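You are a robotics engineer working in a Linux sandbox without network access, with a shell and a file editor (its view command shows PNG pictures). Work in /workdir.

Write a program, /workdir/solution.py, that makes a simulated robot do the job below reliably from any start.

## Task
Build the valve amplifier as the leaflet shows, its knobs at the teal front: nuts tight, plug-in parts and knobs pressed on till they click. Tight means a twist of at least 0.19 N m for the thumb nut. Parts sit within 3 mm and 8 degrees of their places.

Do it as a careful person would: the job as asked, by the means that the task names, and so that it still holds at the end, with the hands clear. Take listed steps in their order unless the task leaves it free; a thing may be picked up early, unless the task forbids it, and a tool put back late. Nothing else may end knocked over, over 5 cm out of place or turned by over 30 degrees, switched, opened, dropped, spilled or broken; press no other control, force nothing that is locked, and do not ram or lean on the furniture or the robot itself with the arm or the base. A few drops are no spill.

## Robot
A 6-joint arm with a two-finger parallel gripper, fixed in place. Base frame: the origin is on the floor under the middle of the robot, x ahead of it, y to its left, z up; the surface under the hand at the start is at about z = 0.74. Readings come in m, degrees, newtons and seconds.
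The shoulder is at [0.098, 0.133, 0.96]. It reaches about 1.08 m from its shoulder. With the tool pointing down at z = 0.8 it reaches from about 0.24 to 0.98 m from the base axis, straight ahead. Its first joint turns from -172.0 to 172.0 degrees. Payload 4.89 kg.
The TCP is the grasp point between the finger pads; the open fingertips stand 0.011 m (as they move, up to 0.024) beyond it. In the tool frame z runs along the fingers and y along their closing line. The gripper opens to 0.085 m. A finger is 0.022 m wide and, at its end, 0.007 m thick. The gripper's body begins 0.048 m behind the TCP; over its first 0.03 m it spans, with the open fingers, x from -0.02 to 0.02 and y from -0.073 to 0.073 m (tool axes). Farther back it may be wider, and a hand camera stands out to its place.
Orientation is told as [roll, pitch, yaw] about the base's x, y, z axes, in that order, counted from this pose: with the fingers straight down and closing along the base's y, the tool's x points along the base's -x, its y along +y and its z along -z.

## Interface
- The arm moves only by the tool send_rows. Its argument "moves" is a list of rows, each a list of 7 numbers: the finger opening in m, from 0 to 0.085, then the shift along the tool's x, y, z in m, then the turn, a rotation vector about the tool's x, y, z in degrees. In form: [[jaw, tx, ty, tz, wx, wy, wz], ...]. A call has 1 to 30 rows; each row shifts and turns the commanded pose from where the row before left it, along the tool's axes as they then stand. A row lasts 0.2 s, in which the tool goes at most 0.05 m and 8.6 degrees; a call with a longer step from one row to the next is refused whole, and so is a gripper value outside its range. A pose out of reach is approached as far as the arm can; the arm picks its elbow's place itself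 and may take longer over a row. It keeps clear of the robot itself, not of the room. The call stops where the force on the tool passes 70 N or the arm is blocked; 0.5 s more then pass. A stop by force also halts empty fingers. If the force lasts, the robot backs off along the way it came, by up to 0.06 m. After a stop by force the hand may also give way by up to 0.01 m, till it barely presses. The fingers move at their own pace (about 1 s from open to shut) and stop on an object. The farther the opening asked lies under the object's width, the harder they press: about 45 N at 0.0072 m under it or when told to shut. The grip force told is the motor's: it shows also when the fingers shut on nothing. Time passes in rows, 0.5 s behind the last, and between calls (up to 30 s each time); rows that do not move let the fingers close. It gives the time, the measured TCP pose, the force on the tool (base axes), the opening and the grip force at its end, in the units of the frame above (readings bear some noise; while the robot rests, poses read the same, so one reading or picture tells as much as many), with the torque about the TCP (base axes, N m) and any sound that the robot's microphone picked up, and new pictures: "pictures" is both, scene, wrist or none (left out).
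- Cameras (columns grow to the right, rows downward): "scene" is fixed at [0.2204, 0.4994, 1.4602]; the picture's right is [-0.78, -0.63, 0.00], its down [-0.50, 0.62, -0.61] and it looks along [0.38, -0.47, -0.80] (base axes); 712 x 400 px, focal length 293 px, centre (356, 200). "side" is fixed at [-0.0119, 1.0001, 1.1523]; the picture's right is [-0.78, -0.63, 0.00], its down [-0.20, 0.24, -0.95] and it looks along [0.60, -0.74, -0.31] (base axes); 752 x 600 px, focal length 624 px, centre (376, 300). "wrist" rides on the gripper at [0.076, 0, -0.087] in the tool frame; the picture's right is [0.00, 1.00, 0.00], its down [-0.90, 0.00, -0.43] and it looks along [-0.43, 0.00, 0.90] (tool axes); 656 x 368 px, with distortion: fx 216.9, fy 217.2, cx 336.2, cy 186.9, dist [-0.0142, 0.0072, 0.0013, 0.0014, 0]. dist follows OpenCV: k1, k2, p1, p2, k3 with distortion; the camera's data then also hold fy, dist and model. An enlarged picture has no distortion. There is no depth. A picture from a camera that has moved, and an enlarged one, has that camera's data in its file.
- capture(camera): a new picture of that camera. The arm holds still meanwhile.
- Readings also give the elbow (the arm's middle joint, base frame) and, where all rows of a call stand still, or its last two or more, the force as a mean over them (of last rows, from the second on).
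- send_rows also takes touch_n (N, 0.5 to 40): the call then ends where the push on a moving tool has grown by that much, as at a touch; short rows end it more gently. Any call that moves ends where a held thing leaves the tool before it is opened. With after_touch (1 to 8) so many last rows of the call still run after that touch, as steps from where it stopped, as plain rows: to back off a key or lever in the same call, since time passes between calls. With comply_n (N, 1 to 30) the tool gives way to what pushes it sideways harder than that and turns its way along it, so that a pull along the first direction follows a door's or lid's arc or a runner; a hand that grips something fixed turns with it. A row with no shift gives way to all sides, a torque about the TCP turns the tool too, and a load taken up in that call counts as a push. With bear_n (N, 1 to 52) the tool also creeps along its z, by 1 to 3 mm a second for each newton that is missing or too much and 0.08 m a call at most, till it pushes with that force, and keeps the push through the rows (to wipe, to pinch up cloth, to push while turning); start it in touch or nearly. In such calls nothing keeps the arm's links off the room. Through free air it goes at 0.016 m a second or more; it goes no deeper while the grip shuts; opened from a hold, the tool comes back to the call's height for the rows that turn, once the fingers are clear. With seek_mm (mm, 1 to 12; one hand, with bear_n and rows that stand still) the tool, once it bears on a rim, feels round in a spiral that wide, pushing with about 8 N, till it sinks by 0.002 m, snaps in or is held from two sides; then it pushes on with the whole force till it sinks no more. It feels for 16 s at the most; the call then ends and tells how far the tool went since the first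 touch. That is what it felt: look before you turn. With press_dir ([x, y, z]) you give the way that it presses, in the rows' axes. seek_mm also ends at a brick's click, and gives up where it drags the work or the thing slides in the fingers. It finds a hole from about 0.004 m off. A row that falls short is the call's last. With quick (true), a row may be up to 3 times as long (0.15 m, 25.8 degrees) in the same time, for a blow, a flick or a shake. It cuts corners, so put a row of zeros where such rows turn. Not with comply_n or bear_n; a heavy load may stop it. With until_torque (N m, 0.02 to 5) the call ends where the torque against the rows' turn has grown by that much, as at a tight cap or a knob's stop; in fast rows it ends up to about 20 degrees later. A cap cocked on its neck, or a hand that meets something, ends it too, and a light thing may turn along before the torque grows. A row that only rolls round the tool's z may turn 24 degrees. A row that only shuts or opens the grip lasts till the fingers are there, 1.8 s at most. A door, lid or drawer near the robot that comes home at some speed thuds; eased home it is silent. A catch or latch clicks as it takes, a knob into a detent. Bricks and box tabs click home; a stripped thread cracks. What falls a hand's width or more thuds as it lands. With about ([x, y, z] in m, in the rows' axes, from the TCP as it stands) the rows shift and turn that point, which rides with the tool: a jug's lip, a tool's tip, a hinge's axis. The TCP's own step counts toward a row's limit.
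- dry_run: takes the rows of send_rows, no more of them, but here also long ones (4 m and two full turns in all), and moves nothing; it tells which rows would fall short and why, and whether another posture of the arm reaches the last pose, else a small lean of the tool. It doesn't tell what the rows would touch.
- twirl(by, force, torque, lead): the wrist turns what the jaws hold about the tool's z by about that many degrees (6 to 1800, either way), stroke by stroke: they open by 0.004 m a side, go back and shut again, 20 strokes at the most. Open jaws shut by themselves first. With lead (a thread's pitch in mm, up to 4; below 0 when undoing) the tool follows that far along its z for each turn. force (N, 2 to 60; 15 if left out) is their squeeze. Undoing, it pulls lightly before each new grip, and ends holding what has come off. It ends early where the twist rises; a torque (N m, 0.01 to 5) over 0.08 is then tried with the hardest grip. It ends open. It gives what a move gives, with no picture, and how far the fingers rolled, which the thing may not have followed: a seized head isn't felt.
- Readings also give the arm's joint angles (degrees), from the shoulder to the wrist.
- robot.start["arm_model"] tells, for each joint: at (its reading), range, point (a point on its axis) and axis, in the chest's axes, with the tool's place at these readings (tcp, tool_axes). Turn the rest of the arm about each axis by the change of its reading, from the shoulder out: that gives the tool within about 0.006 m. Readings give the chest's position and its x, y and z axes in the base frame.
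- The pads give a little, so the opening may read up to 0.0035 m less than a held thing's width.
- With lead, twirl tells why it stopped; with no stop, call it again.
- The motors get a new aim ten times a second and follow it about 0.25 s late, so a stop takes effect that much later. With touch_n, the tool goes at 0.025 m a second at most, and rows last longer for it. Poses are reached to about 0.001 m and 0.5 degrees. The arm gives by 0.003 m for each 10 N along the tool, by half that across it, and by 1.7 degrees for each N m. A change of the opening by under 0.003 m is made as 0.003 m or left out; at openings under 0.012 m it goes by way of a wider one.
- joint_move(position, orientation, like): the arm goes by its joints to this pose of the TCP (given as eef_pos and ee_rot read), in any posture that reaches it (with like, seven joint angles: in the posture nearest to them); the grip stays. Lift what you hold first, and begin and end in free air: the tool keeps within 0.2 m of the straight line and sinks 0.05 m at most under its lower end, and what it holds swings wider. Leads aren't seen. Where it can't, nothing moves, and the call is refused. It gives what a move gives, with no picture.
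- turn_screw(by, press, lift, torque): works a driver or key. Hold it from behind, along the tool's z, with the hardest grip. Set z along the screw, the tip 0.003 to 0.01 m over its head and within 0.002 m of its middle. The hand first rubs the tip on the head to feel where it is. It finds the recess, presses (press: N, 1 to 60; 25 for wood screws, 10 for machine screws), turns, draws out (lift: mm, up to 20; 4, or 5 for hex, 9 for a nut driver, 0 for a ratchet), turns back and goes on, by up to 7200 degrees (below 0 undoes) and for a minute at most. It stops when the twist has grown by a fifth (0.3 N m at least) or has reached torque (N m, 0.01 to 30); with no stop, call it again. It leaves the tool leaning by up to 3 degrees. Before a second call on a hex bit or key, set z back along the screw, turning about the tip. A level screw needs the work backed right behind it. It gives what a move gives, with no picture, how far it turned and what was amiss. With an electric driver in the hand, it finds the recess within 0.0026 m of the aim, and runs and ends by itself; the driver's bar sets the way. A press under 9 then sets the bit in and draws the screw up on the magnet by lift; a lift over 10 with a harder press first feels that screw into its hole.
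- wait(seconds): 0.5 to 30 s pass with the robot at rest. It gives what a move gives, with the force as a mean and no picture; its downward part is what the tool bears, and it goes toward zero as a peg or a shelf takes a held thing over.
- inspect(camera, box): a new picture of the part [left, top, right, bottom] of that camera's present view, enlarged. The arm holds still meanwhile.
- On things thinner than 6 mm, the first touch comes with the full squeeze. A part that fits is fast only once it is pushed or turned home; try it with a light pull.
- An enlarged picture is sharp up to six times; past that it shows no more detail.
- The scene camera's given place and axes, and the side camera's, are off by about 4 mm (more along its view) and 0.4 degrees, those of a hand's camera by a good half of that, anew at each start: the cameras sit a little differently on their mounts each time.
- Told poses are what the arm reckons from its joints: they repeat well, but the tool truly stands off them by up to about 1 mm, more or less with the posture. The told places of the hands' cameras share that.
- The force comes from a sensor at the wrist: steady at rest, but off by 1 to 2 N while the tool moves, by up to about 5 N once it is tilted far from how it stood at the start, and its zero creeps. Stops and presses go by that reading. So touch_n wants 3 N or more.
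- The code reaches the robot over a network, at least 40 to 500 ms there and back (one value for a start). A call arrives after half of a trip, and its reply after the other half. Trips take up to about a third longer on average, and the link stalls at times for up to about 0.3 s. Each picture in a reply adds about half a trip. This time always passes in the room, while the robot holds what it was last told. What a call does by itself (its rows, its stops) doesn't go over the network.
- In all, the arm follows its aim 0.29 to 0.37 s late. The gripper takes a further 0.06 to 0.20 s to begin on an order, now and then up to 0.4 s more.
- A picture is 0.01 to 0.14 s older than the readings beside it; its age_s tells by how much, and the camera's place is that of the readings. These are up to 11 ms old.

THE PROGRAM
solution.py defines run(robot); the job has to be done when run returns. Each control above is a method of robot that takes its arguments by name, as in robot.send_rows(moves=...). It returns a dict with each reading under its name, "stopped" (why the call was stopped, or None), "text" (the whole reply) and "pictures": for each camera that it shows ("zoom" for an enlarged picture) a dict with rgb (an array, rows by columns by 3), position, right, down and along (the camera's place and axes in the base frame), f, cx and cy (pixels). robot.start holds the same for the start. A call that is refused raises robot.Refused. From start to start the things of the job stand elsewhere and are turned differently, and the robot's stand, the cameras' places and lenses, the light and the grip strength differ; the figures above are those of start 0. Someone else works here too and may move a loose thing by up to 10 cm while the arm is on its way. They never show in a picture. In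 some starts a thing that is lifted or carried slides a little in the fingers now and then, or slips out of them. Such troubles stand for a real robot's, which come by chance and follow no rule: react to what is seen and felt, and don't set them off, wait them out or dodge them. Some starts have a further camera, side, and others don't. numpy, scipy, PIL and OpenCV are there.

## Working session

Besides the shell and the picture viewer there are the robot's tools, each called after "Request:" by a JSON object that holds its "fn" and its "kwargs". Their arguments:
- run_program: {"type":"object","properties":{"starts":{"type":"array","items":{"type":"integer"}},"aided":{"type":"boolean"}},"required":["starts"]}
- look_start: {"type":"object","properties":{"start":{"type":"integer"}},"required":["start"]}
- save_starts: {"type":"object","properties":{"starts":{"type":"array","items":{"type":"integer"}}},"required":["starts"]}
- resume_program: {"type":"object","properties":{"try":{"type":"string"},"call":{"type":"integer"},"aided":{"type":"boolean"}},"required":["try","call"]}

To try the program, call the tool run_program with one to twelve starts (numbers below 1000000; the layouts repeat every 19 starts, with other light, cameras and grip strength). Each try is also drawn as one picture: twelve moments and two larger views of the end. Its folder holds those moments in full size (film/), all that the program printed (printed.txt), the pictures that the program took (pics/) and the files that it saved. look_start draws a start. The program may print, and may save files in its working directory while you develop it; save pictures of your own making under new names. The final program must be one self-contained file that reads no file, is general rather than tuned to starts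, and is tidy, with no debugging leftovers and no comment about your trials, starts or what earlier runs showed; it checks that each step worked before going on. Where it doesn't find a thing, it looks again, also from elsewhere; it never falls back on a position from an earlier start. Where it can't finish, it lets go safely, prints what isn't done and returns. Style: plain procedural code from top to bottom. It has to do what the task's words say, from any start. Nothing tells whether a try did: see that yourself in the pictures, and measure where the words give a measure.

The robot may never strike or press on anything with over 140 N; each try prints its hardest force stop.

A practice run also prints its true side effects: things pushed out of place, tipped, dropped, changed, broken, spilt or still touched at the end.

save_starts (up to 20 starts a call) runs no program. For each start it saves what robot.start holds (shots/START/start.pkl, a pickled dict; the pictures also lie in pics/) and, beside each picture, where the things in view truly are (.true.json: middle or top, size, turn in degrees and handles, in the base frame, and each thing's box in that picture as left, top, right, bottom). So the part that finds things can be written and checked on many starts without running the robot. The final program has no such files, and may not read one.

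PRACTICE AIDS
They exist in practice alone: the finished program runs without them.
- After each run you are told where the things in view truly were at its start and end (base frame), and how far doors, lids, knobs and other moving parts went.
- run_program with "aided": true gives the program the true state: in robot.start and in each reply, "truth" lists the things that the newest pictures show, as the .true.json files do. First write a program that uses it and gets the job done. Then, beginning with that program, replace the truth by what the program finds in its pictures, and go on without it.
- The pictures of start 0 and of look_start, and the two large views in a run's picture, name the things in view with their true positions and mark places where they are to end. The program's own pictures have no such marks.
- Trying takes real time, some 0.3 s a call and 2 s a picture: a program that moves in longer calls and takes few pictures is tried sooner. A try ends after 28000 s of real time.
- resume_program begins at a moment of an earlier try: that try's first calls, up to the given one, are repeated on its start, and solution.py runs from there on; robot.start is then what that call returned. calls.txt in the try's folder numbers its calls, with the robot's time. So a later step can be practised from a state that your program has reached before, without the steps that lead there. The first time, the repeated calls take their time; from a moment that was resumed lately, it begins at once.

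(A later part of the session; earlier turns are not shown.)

```bash
cd /workdir; cat dev/p6_find.py
```

```text
# ---------------------------------------------------------------- colours

# Ranges of hue (degrees), saturation and brightness (the table's is 1).
COLOURS = {
    'table': (192, 218, 0.22, 0.5, 0.35, 9), 'tape': (42, 70, 0.13, 0.4, 0.9, 9), 'green': (85, 165, 0.1, 1, 0.1, 9),
    'teal': (155, 194, 0.2, 1, 0.15, 9), 'navy': (208, 240, 0.5, 1, 0.15, 9), 'yellow': (38, 65, 0.4, 1, 0.2, 9),
    'orange': (10, 35, 0.5, 1, 0.3, 9), 'wood': (22, 42, 0.25, 0.6, 0.4, 9), 'red': (330, 370, 0.25, 1, 0.05, 9),
    'dark': (0, 360, 0, 1, 0, 0.42), 'grey': (0, 360, 0, 0.2, 0.2, 9), 'metal': (0, 360, 0, 0.2, 0.42, 9),
    'dull': (0, 360, 0, 0.2, 0.2, 1.15), 'paper': (0, 90, 0, 0.35, 0.7, 9), 'bright': (0, 360, 0, 1, 1.15, 9),
}
# The colours of which a part always shows some, and its further colours.
PAINT = {
    'chassis': ('grey', ''), 'board': ('green', ''), 'plate': ('dark', ''), 'holder': ('wood', 'dull'), 'hem': ('grey', 'tape'),
    'capacitor': ('yellow', 'metal bright'), 'transformer': ('navy paper', 'metal'), 'regulator': ('red', 'dark'),
    'relay': ('orange', ''), 'sleeve': ('metal', 'dark'), 'nut': ('yellow', 'bright dark'), 'knob': ('grey', 'dark'),
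    'valve': ('metal', 'dark'),
}
# A colour that the part must show, and where: this tells its ends or its front and back apart.
MARKS = {kind: (colour, np.array(prisms)) for kind, (colour, prisms) in {
    'chassis': ('teal', [box(0, -63.4, 10.6, 10.6, 180, 0.4), box(0, -64.8, 4, 8, 180, 0.4)]),
    'board': ('navy', [box(x, y, 9.6, 9.6, 12, 12) for x, y in SHAFTS]),
    'plate': ('teal', [box(0, -59, 0, 0, 180, 0.5)]),
    'capacitor': ('dark', [rod(0, 0, 20, 20, 22.2)]),
    'transformer': ('paper metal', [box(0, 0, 28.5, 28.5, 30, 19)]),
    'regulator': ('red', [box(0, 0, 13, 26, 15.9, 29.9), box(0, 0, 20, 29.1, 3, 29.9)]),
}.items()}


def table_colour(rgb):
    """The median of a picture's table-blue pixels, or None if it shows few."""
    red, green, blue = rgb[::3, ::3].reshape(-1, 3).T + 3.0
    table = (blue > 1.28 * red) & (blue < 2.3 * red) & (blue > 1.04 * green) & (green > 1.12 * red)
    return np.median(np.c_[red, green, blue][table], 0) if table.mean() > 0.04 else None


def coloured(view, names):
    """Which pixels have one of the named colours. The table serves as the colour chart."""
    if 'hsv' not in view:
        table = table_colour(view['rgb'])
        S['tint'] = S['tint'] if table is None else table
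        view['hsv'] = cv2.cvtColor(np.float32((view['smooth'] ** 2 - 7) * (0.638, 0.844, 1) / S['tint']), cv2.COLOR_RGB2HSV)
    hue, saturation, value = np.moveaxis(view['hsv'], 2, 0)
    for name in set(names.split()) - set(view):
        h0, h1, s0, s1, v0, v1 = COLOURS[name]
        view[name] = ((hue - h0) % 360 <= h1 - h0) & (saturation >= s0) & (saturation <= s1) & (value >= v0) & (value < v1)
    return np.float32(np.any([view[name] for name in names.split()], 0))


def colours_of(kind, ground):
    """The colours that tell a part from this ground."""
    return ' '.join(name for name in ' '.join(PAINT[kind]).split() if name not in ground.split())


def share_of(names, points, views, others=()):
    """The share of the points that show these colours, where they are in sight."""
    shown = []
    for view in views:
        seen = points[in_sight(view, points, others)]
        shown += list(sample(coloured(view, names), project(view, seen)[0])) if len(seen) else []
    return np.sum(shown) / (len(shown) + 5)


def stripes(T, view):
    """How strongly the place of a valve's pins is striped lengthwise."""
    across = unit(np.cross(T[:3, 2], camera_of(view)[:3, 3] - T[:3, 3]))
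    grid = T[:3, 3] + np.linspace(MM, 8 * MM, 29)[:, None, None] * T[:3, 2] + np.linspace(-7 * MM, 7 * MM, 29)[:, None] * across
    patch = np.log(sample(view['smooth'], project(view, grid)[0]).mean(2))
    return np.abs(np.diff(patch.mean(0))).mean() - np.abs(np.diff(patch.mean(1))).mean()


def mark_seen(kind, T, views):
    """How much of a part's mark shows where this pose puts it. Pins that don't show are likeliest underneath."""
    if kind == 'valve':
        return np.clip(sum(stripes(T, view) / len(views) for view in views) / 0.015 - 1.5, 0, 1) + 0.3 * T[2, 2]
    if kind not in MARKS:
        return 0.0
    colour, prisms = MARKS[kind]
    core = SHAPE[kind] - np.array([0, 0, 0, -1, 1, 1, 1]) * 0.8 * MM
    return share_of(colour, apply(T, edges(prisms, MM)[0]), views, [(core, T)])


def paint_seen(kind, T, views, others=()):
    """How surely a part's main colour shows where this pose puts it, from 0 to 1."""
    points, middle, _ = outline(SOLID[kind][:1].tobytes())
    points = np.vstack([middle + k * (points - middle) for k in (0.4, 0.85)])
    return min(1, 3 * share_of(PAINT[kind][0], apply(T, points), views, others))


# ---------------------------------------------------------------- finding things

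CELL = 2 * MM
COMPASS = np.array([(np.cos(angle), np.sin(angle)) for angle in np.arange(12) * np.pi / 6])


def covered(view, others):
    """Which pixels the outlines of these shapes enclose."""
    mask = np.zeros(view['rgb'].shape[:2], np.float32)
    for shape, T in others:
        pixels, depth = project(view, apply(T, outline(shape.tobytes())[0]))
        if (depth > 0.03).any():
            hull = cv2.convexHull(np.int32(pixels[depth > 0.03]))
            cv2.polylines(cv2.fillConvexPoly(mask, hull, 1), [hull], True, 1, 7)
    return mask


def unhidden(view, others=()):
    """Which pixels show neither the hand nor one of the others."""
    rows, columns = view['rgb'].shape[:2]
    if 'open' not in view:
        pixels = np.mgrid[4:columns - 3:8, 4:rows - 3:8].T
        free = in_sight(view, locate(view, pixels, S['table']).reshape(-1, 3), border=0).reshape(pixels.shape[:2])
        view['open'] = cv2.resize(cv2.erode(np.float32(free), None), (columns, rows), interpolation=cv2.INTER_NEAREST)
    return view['open'] * (1 - covered(view, others))


def from_above(views, paints, corner, cells, height, others=()):
    """Maps of a level plane: for each paint the share of the views that show it there, and last how many see it."""
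    maps = np.zeros((len(paints) + 1, cells, cells), np.float32)
    plane = np.array([[0, CELL, corner[0]], [CELL, 0, corner[1]], [0, 0, height], [0, 0, 1]])
    for view in views:
        mask = unhidden(view, others)
        lens = np.array([[view['f'], 0, view['centre'][0]], [0, view['f'], view['centre'][1]], [0, 0, 1]])
        for total, image in zip(maps, [coloured(view, names) * mask for names in paints] + [mask]):
            total += cv2.warpPerspective(image, lens @ (inv(camera_of(view)) @ plane)[:3], (cells, cells),
                                         flags=cv2.WARP_INVERSE_MAP | cv2.INTER_LINEAR)
    return [*(maps[:-1] / np.maximum(maps[-1], 0.5)), maps[-1]]


def resting(kind, turn):
    """A part's pose when it rests on the origin, turned so."""
    T = pose(turn=turn)
    points = apply(T, outline(SOLID[kind].tobytes())[0])
    return at(T, -np.r_[(points.min(0) + points.max(0))[:2] / 2, points[:, 2].min()])


def candidates(kind, turn, views, centre, half, floor, most, others=(), ground='table tape'):
    """Poses in which a part's colours and outline stand out from the ground in the views, each with a score."""
    rest = resting(kind, turn)
    body = SOLID[kind][:1]
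    top = apply(rest, outline(body.tobytes())[0])[:, 2].max()
    level = top / 2 + 2 * MM if kind in ROUND and not abs(rest[2, 2]) > 0.9 else top - 0.5 * MM
    corner, cells = np.asarray(centre[:2]) - half, int(2 * half / CELL)
    own, bare = from_above(views, (colours_of(kind, ground), ground), corner, cells, floor + level, others)[:2]
    reach = int(outline(body.tobytes())[2] / CELL) + 6
    grid = np.mgrid[-reach:reach + 1, -reach:reach + 1].reshape(2, -1).T * CELL
    yaws = [0] if kind in ROUND and abs(rest[2, 2]) > 0.9 else range(0, 180, 5 if reach > 25 else 15)
    mean = lambda image, mask: cv2.filter2D(image, -1, np.float32(mask / mask.sum()), borderType=cv2.BORDER_CONSTANT)
    scores = []
    for yaw in yaws:
        points = apply(inv(yawed((0, 0, 0), yaw) @ rest), np.c_[grid, np.full(len(grid), level)])
        outside = distance(body, points).reshape(2 * reach + 1, -1)
        scores.append(mean(own, outside < 0) + mean(0.5 * (bare - own), (outside > 2 * MM) & (outside < 8 * MM)) - 0.5)
    best = np.max(scores, 0)
    peaks = np.argwhere((best == ndimage.maximum_filter(best, 9)) & (best > 0.2))
    peaks = sorted(peaks, key=lambda p: -best[tuple(p)])[:most]
    return [(best[i, j], yawed((*(corner + CELL * np.array([i, j])), floor), yaws[np.argmax([s[i, j] for s in scores])]) @ rest)
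            for i, j in peaks]


def middle_of(kind, T):
    return apply(T, outline(SOLID[kind].tobytes())[1])


def flips(kind, T):
    """The poses that have about the same outline."""
    rim, middle, _ = outline(SOLID[kind][:1].tobytes())
    turns = ([(0, 0, 180)] if kind in BIG else [(90, 0, 0), (180, 0, 0), (270, 0, 0)] if kind in BLOCKS
             else [] if kind in ('sleeve', 'holder') or kind == 'knob' and abs(T[2, 2]) < 0.5 else [(180, 0, 0)])
    poses = [T @ pose(middle) @ pose(turn=turn) @ pose(-middle) for turn in turns]
    return [T] + [raised(U, 0 if kind in BIG else apply(T, rim)[:, 2].min() - apply(U, rim)[:, 2].min()) for U in poses]


def settle(kind, T, views, reach=4 * MM, others=(), either_way=True, close=False):
    """Fit a resting part to the views. Gives the pose and a score."""
    on_table = lowest(SOLID[kind], T) < 2 * MM and np.abs(T[2, :3]).max() > 0.9995
    level = kind not in ('board', 'plate') and (on_table or close and len(views) == 1)
    slack = (reach / MM, reach / MM, 0, 0, 0, 8) if level else (reach / MM, reach / MM, 4, 3, 3, 5)
    results = []
    for start in flips(kind, T) if either_way else [T]:
        fits = [fit(SHAPE[kind], start, views, slack, reach, others)]
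        if close and kind not in BIG:
            fits.append(fit(SHAPE[kind], slide_onto_edges(SHAPE[kind], start, views, 6 * MM, others), views, slack, MM, others))
        fitted, score = max(fits, key=lambda result: result[1])
        results.append((score + 0.4 * mark_seen(kind, fitted, views), fitted, score))
    return max(results, key=lambda result: result[0])[1:]


def floor_under(point):
    """The height of the table, or of a large part that lies under a point."""
    decks = [(SOLID[thing['kind']][0], thing['T']) for thing in S['things'] if thing['kind'] in BIG]
    tops = [apply(T, (x, y, deck[4]))[2] for deck, T in decks for x, y, _ in [apply(inv(T), point)] if abs(x) < deck[5] and abs(y) < deck[6]]
    return max([S['table']] + [top for top in tops if top < point[2]])


def laid(kind, T):
    """The pose in which a part comes to rest from this one on the level floor under it."""
    centre, up = middle_of(kind, T), T[:3, :3] @ pose(turn=squared_up(T))[2, :3]
    T = pose(centre, unit(np.cross(up, UP) + 1e-9) * np.degrees(np.arccos(min(1, up[2])))) @ pose(-centre) @ T
    return raised(T, floor_under(centre) - S['table'] - lowest(SOLID[kind], T))


def reach_of(view, paint, point, radius):
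    """How far the patch of these colours at a point reaches in each direction of the compass, or None if none shows."""
    centre, depth = project(view, point)
    size = radius * view['f'] / depth
    mask = np.uint8(coloured(view, paint) * unhidden(view))
    for operation, share in ((cv2.MORPH_CLOSE, 0.1), (cv2.MORPH_OPEN, 0.08)):
        mask = cv2.morphologyEx(mask, operation, cv2.getStructuringElement(cv2.MORPH_ELLIPSE, (2 * round(share * size) + 1,) * 2))
    labels = ndimage.label(mask)[0][mask > 0]
    pixels = np.argwhere(mask)[:, ::-1]
    away = np.linalg.norm(pixels - centre, axis=1) / size
    patch = pixels[np.isin(labels, labels[away < 0.6]) & (away < 1.7)]
    return (patch @ COMPASS.T).max(0) if len(patch) > 0.1 * size ** 2 else None


def outline_poses(kind, point, views, paint, climbers=48, steps=16):
    """Poses at any slant near a point in which a part's outline meets that of the colours, by a random search; the best first."""
    _, middle, radius = outline(SOLID[kind][:1].tobytes())
    body, dice = edges(SOLID[kind][:1], radius / 2)[0] - middle, S['dice']
    patches = [(view, reach) for view in views if (reach := reach_of(view, paint, point, radius)) is not None]
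    centres, floor = np.tile(point, (climbers, 1)), S['table'] if kind in BIG else floor_under(point)
    turns = Rotation.from_rotvec(dice.normal(0, (0.2, 0.2, 2) if kind in BIG else 2, (climbers, 3)))
    for size in np.geomspace(0.3, 0.015, 30):
        noise = dice.normal(0, size, (climbers * steps, 6)) * (np.arange(climbers * steps) % steps > 0)[:, None]
        parents = np.repeat(np.arange(climbers), steps)
        centres, turns = centres[parents] + 0.6 * radius * noise[:, :3], Rotation.from_rotvec(noise[:, 3:]) * turns[parents]
        points = centres[:, None] + body @ turns.as_matrix().transpose(0, 2, 1)
        afloat = (points[..., 2].min(1) - floor) / radius
        misfit = np.maximum(-afloat, 0.2 * np.minimum(afloat, 1)) + 0.02 * np.linalg.norm(centres - point, axis=1) / radius
        for view, reach in patches:
            pixels, depth = project(view, points)
            furthest = np.take_along_axis(pixels, (pixels @ COMPASS.T).argmax(1)[..., None], 1)
            excess = ((furthest * COMPASS).sum(2) - reach) * depth.mean() / (radius * view['f'])
            misfit += np.minimum(np.maximum(-excess, excess * sample(view['open'], furthest)), 0.25).mean(1)
        misfit = misfit.reshape(climbers, steps)
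        best = (np.arange(climbers) * steps + misfit.argmin(1))[np.argsort(misfit.min(1))]
        centres, turns = centres[best], turns[best]
    return [unrolled(kind, pose(centre, turn) @ pose(-middle)) for centre, turn in zip(centres, turns.as_rotvec(degrees=True))]


def unrolled(kind, T):
    """The pose of a round part, spun about its axis till its y axis is level."""
    return T @ yawed((0, 0, 0), heading(-T[2])) if kind in ROUND else T


def settle_askew(kind, T, views, others=()):
    """Fit a part that may lie at any slant near this pose: first to its colours, then to the edges."""
    poses = outline_poses(kind, middle_of(kind, T), views, colours_of(kind, PAINT[top_deck()['kind']][0]))[:24:3]
    fits = [settle(kind, start, views, 6 * MM if kind in BIG else 3 * MM, others) for start in poses + [laid(kind, U) for U in [T] + poses[:4]]]
    T, score = max(fits, key=lambda result: result[1] + 0.05 * (np.abs(result[0][2, :3]).max() > 0.999))
    return unrolled(kind, T), score


def showing(views, point, most=3):
    """The views that show a point best."""
    good = [view for view in views if in_sight(view, point[None], border=20)[0]]
    return sorted(good, key=lambda view: np.linalg.norm(camera_of(view)[:3, 3] - point) / view['f'])[:most]


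def overlaps(kind, T, others):
    points = np.vstack([middle_of(kind, T), (apply(T, outline(SOLID[kind][:1].tobytes())[0][::7]) + middle_of(kind, T)) / 2])
    return any(distance(shape, apply(inv(U), points)).min() < 0 for shape, U in others)


def missing(kind):
    return COUNT[kind] - sum(thing['kind'] == kind for thing in S['things'])


def doubted(kind, T):
    """How often a part of this kind was looked for in vain in this pose."""
    return sum(old['kind'] == kind and np.abs(np.abs(old['T'][2, :3]) - np.abs(T[2, :3])).max() < 0.3
               and np.linalg.norm(middle_of(kind, old['T']) - middle_of(kind, T)) < 10 * MM for old in S['refuted'])


def merit_of(kind, T, views, score):
    """A score, less for a pose in which the part's colour is wanting or in which it was looked for in vain."""
    return score - 0.4 * (1 - paint_seen(kind, T, views, standing() if kind not in BIG else ())) - 0.15 * doubted(kind, T)


def likely_poses(kind, turns, views, centre, half, floor, others, ground='table tape'):
    """Where the views may show a part of this kind: merits and poses."""
    found = []
    for turn in turns:
        for match, T in candidates(kind, turn, views, centre, half, S['table'] + floor, COUNT[kind] + 6, others, ground):
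            near = showing(views, middle_of(kind, T))
            if near and not overlaps(kind, T, others):
                T, score = settle(kind, T, near, 6 * MM if kind in BIG else 4 * MM, either_way=kind in (*MARKS, 'relay', 'valve'))
                found.append((merit_of(kind, T, near, score + 0.6 * match) - 0.3 * np.linalg.norm((T[:3, 3] - centre)[:2]), kind, T))
    return sorted(found, key=lambda item: -item[0])


def mark_changes(kind, view, earlier):
    """Give a view the colour 'fresh': a part's colours where an earlier picture from the same place showed something else."""
    rows, columns = view['rgb'].shape[:2]
    before = sample(earlier['smooth'], project(earlier, locate(view, np.mgrid[:columns, :rows].T, S['table'] + 0.03))[0])
    before *= np.median(view['smooth'] / before, (0, 1))
    change = np.maximum(view['smooth'] - cv2.dilate(before, None), cv2.erode(before, None) - view['smooth'])
    homes = covered(view, [(SOLID[kind], old['T']) for old in earlier['stock'] if old['kind'] == kind])
    moved = [thing for thing in S['things'] if not any(
        old['kind'] == thing['kind'] != kind and np.linalg.norm((old['T'] - thing['T'])[:3, 3]) < 8 * MM for old in earlier['stock'])]
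    view['open'] = unhidden(view, [(prism[None], thing['T']) for thing in moved for prism in SOLID[thing['kind']]])
    view['fresh'] = ((change.max(2) > 0.5) | (homes > 0)) & (coloured(view, ' '.join(PAINT[kind])) * view['open'] > 0)
    view['main'] = view['fresh'] & (coloured(view, PAINT[kind][0]) > 0)
    return view


def spots(kind, views):
    """Where the views agree that a part's colours have turned up: merits and points, the best first."""
    corner, cells = S['centre'][:2] - 0.6, int(1.2 / CELL)
    levels, blur = S['table'] + np.arange(8, 105, 6) * MM, SOLID[kind][0, 5:].min() / 2 / CELL
    votes = []
    for level in levels:
        fresh, main, count = from_above(views, ('fresh', 'main'), corner, cells, level)
        votes.append(cv2.GaussianBlur((fresh + main) / 2 * count / (count + 0.5), (0, 0), blur) - 0.5 * (level - S['table']))
    best = np.max(votes, 0)
    found = []
    for i, j in np.argwhere((best == ndimage.maximum_filter(best, 15)) & (best > 0.08)):
        point = np.r_[corner + CELL * np.array([i, j]), levels[np.argmax([vote[i, j] for vote in votes])]]
        misses = sum(old['kind'] == kind and np.linalg.norm(middle_of(kind, old['T']) - point) < 0.015 for old in S['refuted'])
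        found.append((best[i, j] * 0.7 ** misses, point))
    return sorted(found, key=lambda item: -item[0])


def search(kinds, views, centre, half, attitudes=3):
    """Look in the views for the missing parts of these kinds and add the likeliest to the things."""
    found, taken = [], [(SOLID[thing['kind']], thing['T']) for thing in S['things'] if thing['kind'] == 'valve']
    for kind in filter(missing, kinds):
        floor = 12 * MM if kind in ('board', 'plate') else 0
        others = [(SOLID[thing['kind']], thing['T']) for thing in S['things'] if thing['kind'] in BIG] if kind in BIG else standing()
        found += likely_poses(kind, ATTITUDES[kind][:attitudes], views, centre, half, floor, others)
        found += poses_in_holder(views) if kind == 'valve' else []
    for merit, kind, T in sorted(found, key=lambda item: -item[0]):
        if missing(kind) > 0 and merit > 0.7 and not overlaps(kind, T, taken):
            taken.append((SOLID[kind], T))
            S['things'].append({'kind': kind, 'T': T, 'seat': None, 'known': attitudes == 1 and kind in ('sleeve', 'nut', 'knob', 'valve')})
            log('found', kind, merit, T)


def holes():
    """The poses of valves in their holder."""
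    return [thing['T'] @ pose((x * MM, 0, 5 * MM)) for thing in S['things'] if thing['kind'] == 'holder' for x in (-27, 27)]


def poses_in_holder(views):
    """Where the views may show a valve in its holder: merits and poses."""
    found = [(fit(SHAPE['valve'], T, showing(views, T[:3, 3]), (1, 1, 0, 0, 0, 0), 2 * MM, standing())[1], T) for T in holes()]
    return [(merit_of('valve', T, views, score + (0.5 if mounted() else 1)), 'valve', T) for score, T in found]


def settle_in_holder(T, views):
    """Fit a valve that stands in the holder by way of the holder, which shows better than glass. Else gives None."""
    for k, hole in enumerate(holes()):
        if np.linalg.norm((T - hole)[:3, 3]) < 6 * MM and T[2, 2] > 0.995:
            holder = next(thing for thing in S['things'] if thing['kind'] == 'holder')
            holder['T'] = settle('holder', holder['T'], views, others=standing(holder))[0]
            return fit(SHAPE['valve'], holes()[k], views, (0.5, 0.5, 0, 0, 0, 0), MM, [(SOLID['holder'], holder['T'])])
    return None


def find_leaflet(views, centre):
    """The leaflet as an obstacle. It leans away from the parts and is found by its lower edge."""
    fits = []
    sheet = np.c_[np.mgrid[-0.2:0.2:0.02, 0.01:0.2:0.02].reshape(2, -1).T, np.zeros(200)]
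    for match, T in candidates('hem', UPRIGHT, views, centre, 0.6, S['table'], 30, ground='table'):
        T = yawed(T[:3, 3], heading(T[:3, 0]) + (180 if apply(inv(T), centre)[1] > 0 else 0)) @ pose((0, -9 * MM, 0), (60, 0, 0))
        paper, table, ink = (share_of(names, apply(T, sheet), views) for names in ('grey tape', 'table', 'green'))
        if paper - 3 * table > 0.3 and ink > 0.02:
            T, score = fit(SHAPE['leaflet'], T, showing(views, T[:3, 3], 4), (15, 15, 0, 0, 0, 2), 12 * MM)
            fits.append((match + score + paper - 3 * table - 2 * np.linalg.norm(T[:3, 3] - centre), T))
    return [(SOLID['leaflet'], T) for _, T in sorted(fits, key=lambda item: -item[0])[:1]]


def map_table(views, centre, half=0.6):
    """Note where the table is bare, and what else than the kit stands on it."""
    corner, cells = centre[:2] - half, int(2 * half / CELL)
    bare = from_above(views, ['table'], corner, cells, S['table'])[0] > 0.3
    S['bare'] = corner, ndimage.distance_transform_edt(bare) * CELL
    share, count = from_above(views, ['table tape'], corner, cells, S['table'] + 8 * MM, standing())
    blobs, number = ndimage.label(ndimage.binary_opening((share < 0.2) & (count > 0.5), iterations=2))
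    for label, (rows, columns) in enumerate(ndimage.find_objects(blobs), 1):
        blob = blobs[rows, columns] == label
        if 120 * MM ** 2 < blob.sum() * CELL ** 2 < 0.012:
            height = 20 if ndimage.distance_transform_edt(np.pad(blob, 1)).max() * CELL < 14 * MM else 70
            strips = [box(2 * row + 2, run.start + run.stop - 1, 0, height, 6, 2 * (run.stop - run.start))
                      for row in range(0, len(blob), 3) for run, in ndimage.find_objects(ndimage.label(blob[row:row + 3].any(0))[0])]
            S['clutter'].append((np.array(strips), pose((*(corner + CELL * np.array([rows.start, columns.start])), S['table']))))
```

```bash
cd /workdir; sed -n 1,290p dev/p7_job.py
```

```text
# ---------------------------------------------------------------- taking stock

def mounted():
    """The chassis and all that is on it."""
    return [thing for thing in S['things'] if thing['seat'] is not None]


def top_deck():
    """The uppermost of chassis, board and plate in the assembly."""
    return max((thing for thing in mounted() if thing['kind'] in BIG), key=lambda thing: thing['seat'][2, 3])


def on_assembly(thing):
    place = apply(inv(S['chassis']), middle_of(thing['kind'], thing['T'])) if mounted() else np.ones(3)
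    return np.all(np.abs(place[:2]) < SOLID['chassis'][0, 5:])


def place_assembly(deck, T):
    """Take the deck's pose as the whole assembly's."""
    S['chassis'] = T @ inv(deck['seat'])
    for thing in mounted():
        thing['T'] = S['chassis'] @ thing['seat']


def locate_kit():
    """The middle of the kit, from the fixed camera and wide pictures of the hand's camera."""
    start, outward = S['robot'].start, heading(S['tool'][:3, 3] - S['shoulder'])
    views = [make_view(start['pictures']['scene'], False)]
    for turn in (0, -35, 35):
        place = apply(yawed((*S['shoulder'][:2], S['table']), outward + turn), (0.62, 0, 0.41))
        if way := sweep(S['aim'], hand_pose(place, outward + turn, 15)):
            views.append(make_view(move(way, pictures='wrist')['pictures']['wrist'], True))
        options = [candidates(kind, UPRIGHT, views, place, 1.0, S['table'] + 12 * MM, 4) for kind in BIG]
        groups = []
        for group in itertools.product(*options):
            places = np.array([T[:3, 3] for _, T in group])
            gaps = [np.linalg.norm(a - b) for a, b in itertools.combinations(places, 2)]
            if min(gaps) > 0.1 and max(gaps) < 0.7:
                groups.append((sum(match for match, _ in group), places.mean(0)))
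        merit, centre = max(groups, key=lambda group: group[0], default=(0, place))
        if merit > 1.25:
            break
    log('kit', merit, centre)
    return np.r_[centre[:2], S['table']]


def take_tiles(places):
    """Pictures from high above, one for each bearing and radius."""
    views = []
    for bearing, radius in places:
        lean, ahead = (20, 0.2) if radius > 0.85 else (0, 0.06)
        eye = apply(yawed((*S['shoulder'][:2], S['table']), bearing), (radius - ahead, 0, 0.41))
        T = hand_pose((0, 0, 0), bearing, lean)
        way = route(S['aim'], at(T, eye - (T @ S['mount'])[:3, 3]))
        if way:
            move(way, OPEN)
            views.append(shoot(np.tile(S['lens']['rgb'].shape[1::-1], 2) * (0.26, 0.055, 0.76, 0.555)))
    return views


def look_all_over():
    """Pictures from high above of the whole workplace, each time from other places."""
    bearing, shift = heading(S['centre'] - S['shoulder']), (0, 0.35, -0.35)[S['surveys'] % 3]
    rings = ((0.38, 1), (0.58, 1.5), (0.78, 1.5), (0.98, 1))
    S['surveys'] += 1
    return take_tiles([(bearing + np.degrees((step + shift) * 0.3 / radius), radius)
                       for k, (radius, span) in enumerate(rings) for step in np.arange(-span, span + 0.1)[::(-1) ** k]])


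def survey():
    """Look over the whole workplace and note anew where everything is."""
    if not mounted():
        S['centre'] = locate_kit()
    centre, views = S['centre'], look_all_over()
    S['things'], S['lost'] = mounted(), {}
    if mounted():
        find_assembly(views, 0.3)
    search([*BIG, 'holder'], views, centre, 0.6)
    big = [thing for thing in S['things'] if thing['kind'] in BIG]
    if not mounted() and big:
        centre = S['centre'] = np.r_[np.mean([thing['T'][:2, 3] for thing in big], 0), S['table']]
        for thing in big:
            slack = (5, 5, 0, 0, 0, 3) if thing['kind'] == 'chassis' else (5, 5, 4, 3, 3, 3)
            thing['T'] = fit(SHAPE[thing['kind']], thing['T'], showing(views, thing['T'][:3, 3], 6), slack, calibrate=True)[0]
        S['rests'] = [(SOLID['rest'], yawed((*thing['T'][:2, 3], S['table']), heading(thing['T'][:3, 0])))
                      for thing in big if thing['T'][2, 3] > S['table'] + 6 * MM]
    S['clutter'] = find_leaflet(views, centre)
    search(COUNT, views, centre, 0.6, 3 if mounted() else 1)
    search(COUNT, views, centre, 0.6)
    map_table(views, centre)
    S['tiles'] = S['tiles'] or [view | {'stock': [dict(thing) for thing in S['things']]} for view in views]


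def find_assembly(views, half):
    deck = top_deck()
    floor = lowest(SOLID[deck['kind']], deck['T'])
    found = likely_poses(deck['kind'], [UPRIGHT], views, deck['T'][:3, 3], half, floor, [])
    log('assembly', [item[0] for item in found[:3]])
    if found and found[0][0] > 0.65:
        T = found[0][2]
        place_assembly(deck, yawed((*T[:2, 3], deck['T'][2, 3]), heading(T[:3, 0])))


def look_around(point):
    """Pictures from high above of what lies within some 0.2 m of a point."""
    bearing, radius = heading(point - S['shoulder']), np.linalg.norm((point - S['shoulder'])[:2])
    return take_tiles([(bearing + np.degrees(side / radius), np.clip(radius + out, 0.36, 1.0))
                       for side, out in ((-0.1, -0.08), (0.1, -0.08), (0.1, 0.08), (-0.1, 0.08))])


def study_assembly():
    """Measure the assembly from all sides; this also tells where the camera truly sits on the hand."""
    deck = top_deck()
    kind = deck['kind']
    views = views_of(deck, ((-150, -10), (-80, 10), (0, -20), (0, 15), (80, 10), (150, -10)), 0.21)
    T = settle(kind, deck['T'], views, 5 * MM, standing(deck), kind == 'chassis')[0]
    before = S['twist'], S['certainty']
    for reach in (3 * MM, 1.5 * MM):
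        S['certainty'] = np.linalg.inv(np.linalg.inv(before[1]) + np.diag(np.repeat([0.5, 0.1], 3) ** 2))
        T, score = fit(SHAPE[kind], T, views, (5, 5, 3, 0.3, 0.3, 3), reach, standing(deck), calibrate=True)
    log('study', kind, score, T, S['twist'], [mark_seen(kind, F, views) for F in flips(kind, T)])
    if score < 0.5:
        S['twist'], S['certainty'] = before
        find_assembly(look_around(T[:3, 3]), 0.25)
        raise Trouble('the assembly is not where it was')
    place_assembly(deck, yawed(T[:3, 3], heading(T[:3, 0])))
    S['table'], S['studied'] = S['chassis'][2, 3], kind


def find_again(kind):
    """Look for a part that has gone: by what has changed since earlier pictures, the nearest first, or else by its colours."""
    point = S['lost'].pop(kind)
    tiles = sorted(S['tiles'], key=lambda view: np.linalg.norm(locate(view, np.array(view['rgb'].shape[1::-1]) / 2, S['table']) - point))
    views, found = [], []
    for batch in (S['sights'] + tiles[:5], tiles[5:]):
        for earlier in batch:
            travel(earlier['tool'], OPEN)
            views.append(mark_changes(kind, shoot(earlier['frame']), earlier))
            snap_pair(views[-1], earlier)
        if kind == 'valve' and any(np.linalg.norm((hole[:3, 3] - point)[:2]) < 0.03 for hole in holes()):
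            S['things'] = [thing for thing in S['things'] if thing['kind'] != 'holder']
        search(['holder'], views, point, 0.3)
        found = spots(kind, views)
        log('spots', kind, [(merit, place * 1000) for merit, place in found[:3]])
        snap_case('spots', views, {'kind': kind, 'point': point})
        if found and found[0][0] > 0.25:
            break
    if found and S['doubt'] % 4 < 3:
        place = found[0][1]
        T = outline_poses(kind, place, showing(views, place, 6), 'fresh')[0]
        S['things'].append({'kind': kind, 'T': T, 'seat': None, 'known': False})
        log('found', kind, found[0][0], T)
    else:
        search([kind], views, S['centre'], 0.6)


def loose(kind):
    """The parts of this kind that are still to be used, the best to begin with first; they are looked for if none is known."""
    known = lambda: [thing for thing in S['things'] if thing['kind'] == kind and thing['seat'] is None]
    if kind in S['lost']:
        find_again(kind)
    if not known():
        survey()
    if not known():
        raise Trouble(f'no {kind} is to be seen')
    return sorted(known(), key=lambda thing: (not on_assembly(thing), not upright(thing['T']),
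                                              np.linalg.norm(thing['T'][:3, 3] - S['tool'][:3, 3])))


# ---------------------------------------------------------------- telling which way round a part is

def confirm(thing, views, either_way=False):
    """Correct a loose part's pose from close views; it is trouble if the part isn't there."""
    kind, T, others = thing['kind'], thing['T'], standing(thing)
    snap_case('confirm', views, thing)
    T, score = kind == 'valve' and settle_in_holder(T, views) or settle(kind, T, views, 4 * MM, others, either_way, close=True)
    if score < 0.72 and len(views) > 1 and paint_seen(kind, T, views, others) > 0.4:
        U, better = settle_askew(kind, T, views, others)
        log('askew', score, better, U)
        T, score = (U, better) if better > score + 0.03 else (T, score)
    paint = paint_seen(kind, T, views, others)
    log('confirm', kind, score, paint, (middle_of(kind, T) - middle_of(kind, thing['T'])) / MM, T[:3, 2])
    snap(kind, views[0], [(SHAPE[kind], T)], others)
    if score < 0.45 or (score < 0.7 and paint < 0.4):
        forget(thing)
        raise Trouble(f'the {kind} is not where it was')
    thing['T'] = T


def ink(kind, T, view):
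    """The share of a part's top face that is print, and whether its heavier line, the first, lies towards the back."""
    _, _, _, _, top, a, b = SOLID[kind][0]
    x, y = np.meshgrid(np.linspace(-0.72 * a, 0.72 * a, 70), np.linspace(-0.6 * b, 0.6 * b, 70))
    face = sample(view['smooth'], project(view, apply(T, np.stack([x, y, top + 0 * x], -1)))[0])[..., :2].mean(2)
    paper = cv2.GaussianBlur(cv2.morphologyEx(face, cv2.MORPH_CLOSE, np.ones((15, 15))), (0, 0), 3)
    dark = np.clip((1 - face / paper - 0.04) / 0.08, 0, 1) + 1e-9
    snap_face(face)
    log('ink', dark.mean(), np.average((y - np.average(y, weights=dark)) ** 3, weights=dark) * 1e9, np.average(y, weights=dark) / MM)
    return dark.mean(), np.average((y - np.average(y, weights=dark)) ** 3, weights=dark) < 0


def find_printed_face(thing):
    """The relay's pose with its printed face as the top; where no print shows, the likeliest face that can't be seen."""
    point, unseen = middle_of('relay', thing['T']), []
    options = flips('relay', thing['T'])
    easiest = lambda T: -2 * T[2, 2] - T[:3, 2] @ unit(S['shoulder'] - point)
    for T in sorted(options[::2], key=easiest) + sorted(options[1::2], key=easiest):
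        poses = [viewpoint(point, heading(-T[:3, 2]) + off, lean, height, slant) for off in (0, -25, 25) for height in (0.15, 0.19)
                 for lean, slant in ((0, 45), (-15, 50), (20, 20), (45, 0))]
        if T[2, 2] > 0.7:
            view = views_of(thing, [(0, 0)], 0.17)[0]
        elif T[2, 2] > -0.7 and go_to_see(point, poses, standing(thing)):
            view = look_at(thing, 5 * MM)
        else:
            unseen.append(T)
            continue
        T, score = settle('relay', T, [view], 2 * MM, standing(thing), either_way=False)
        log('relay face', score)
        snap('relayface', view, [(SHAPE['relay'], T)])
        if score > 0.4 and ink('relay', T, view)[0] > 0.03:
            return T
    if not unseen:
        forget(thing)
        raise Trouble('no print shows on the relay')
    return unseen[0]


def identify(thing):
    """Look closely at a part to tell its top and its front."""
    kind = thing['kind']
    plain = kind in ('capacitor', *BLOCKS) and S['doubt'] == 0
    views = views_of(thing, [(0, 0)] if plain else AROUND, 0.22 if kind in BIG else 0.17)
    confirm(thing, views, either_way=True)
    if kind == 'relay' and not (upright(thing['T']) and ink(kind, thing['T'], views[0])[0] > 0.03):
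        thing['T'] = find_printed_face(thing)
        views = views_of(thing, [(0, 0)], 0.17) if upright(thing['T']) else views
    if kind in ('relay', 'transformer') and upright(thing['T']):
        thing['T'] = thing['T'] @ yawed((0, 0, 0), 0 if ink(kind, thing['T'], views[0])[1] else 180)
    thing['known'] = True


# ---------------------------------------------------------------- handling

def seen_in_hand(start, slack, swings=(0,)):
    """The held part's pose in the tool frame as the camera sees it, its score, and the score of the pose started from."""
    thing = S['held']
    shape, thing['T'] = SHAPE[thing['kind']], S['tool'] @ start
    view = look_at(thing, 8 * MM)
    pads = yawed(apply(view['tool'], (0, 0, 0.012)), heading(view['tool'][:3, 1]) - 90)
    fits = [fit(shape, pads @ pose(turn=(0, swing, 0)) @ inv(pads) @ view['tool'] @ start, [view], slack, pivot=pads) for swing in swings]
    T, score = fits[np.argmax([score - 0.005 * abs(swing) for (_, score), swing in zip(fits, swings)])]
    snap('hand', view, [(shape, T)])
    return inv(view['tool']) @ T, score, fit(shape, view['tool'] @ start, [view], np.zeros(6), 0)[1]


def check_grip():
    """See whether the part has slid in the fingers, and allow for it."""
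    kind = S['held']['kind']
    leaning = S['tool'][2, 2] > -0.98
    slack = (3, 1, 3, 2, 4, 2) if kind in BIG else (1.5 if leaning else 0.5, 0.3, 4, 0.3, 3, 0.3)
    seen, score, unmoved = seen_in_hand(S['seen'], slack, (0, -5, 5, -10, 10))
    log('grip', kind, score, unmoved, (middle_of(kind, seen) - middle_of(kind, S['seen'])) / MM, turn_of(seen @ inv(S['seen'])))
    if score > 0.45 and (kind in BIG or score > unmoved + 0.15):
        S['grip'] = seen if kind in BIG else seen @ inv(S['seen']) @ S['grip']
        S['seen'] = seen
    S['held']['T'] = S['tool'] @ S['grip']


def pick(thing, G, width):
    """Grip a part as planned. Gives False if it lay elsewhere than the plan took it to."""
    kind, planned = thing['kind'], thing['T']
    travel(drawn_back(planned, G, 0.06), OPEN)
    confirm(thing, [look_at(thing)])
    grasp, opening = thing['T'] @ G, width + spare()[0]
    if np.linalg.norm((grasp - planned @ G)[:3, 3]) > 6 * MM or room(grasp, opening, standing(thing)) < spare()[1] - 1.5 * MM:
        return False
    ready = drawn_back(thing['T'], G, 0.04)
    move(between(S['aim'], ready) + [ready] * 3, opening)
    if move(between(S['aim'], grasp), touch_n=6)['stopped'] and S['tool'][2, 3] > grasp[2, 3] + 2 * MM:
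        forget(thing)
        raise Trouble(f'the fingers met something on the way to the {kind}')
    reply = send([S['aim']], 0)
    log('shut', kind, reply['width'] / MM, width / MM, reply['grip_force'], reply['contact_force'])
    if not width - 4 * MM < reply['width'] < width + 2.5 * MM:
        send([S['aim']], opening)
        forget(thing)
        raise Trouble(f'the fingers did not close on the {kind}')
    miss = inv(grasp) @ S['tool']
```

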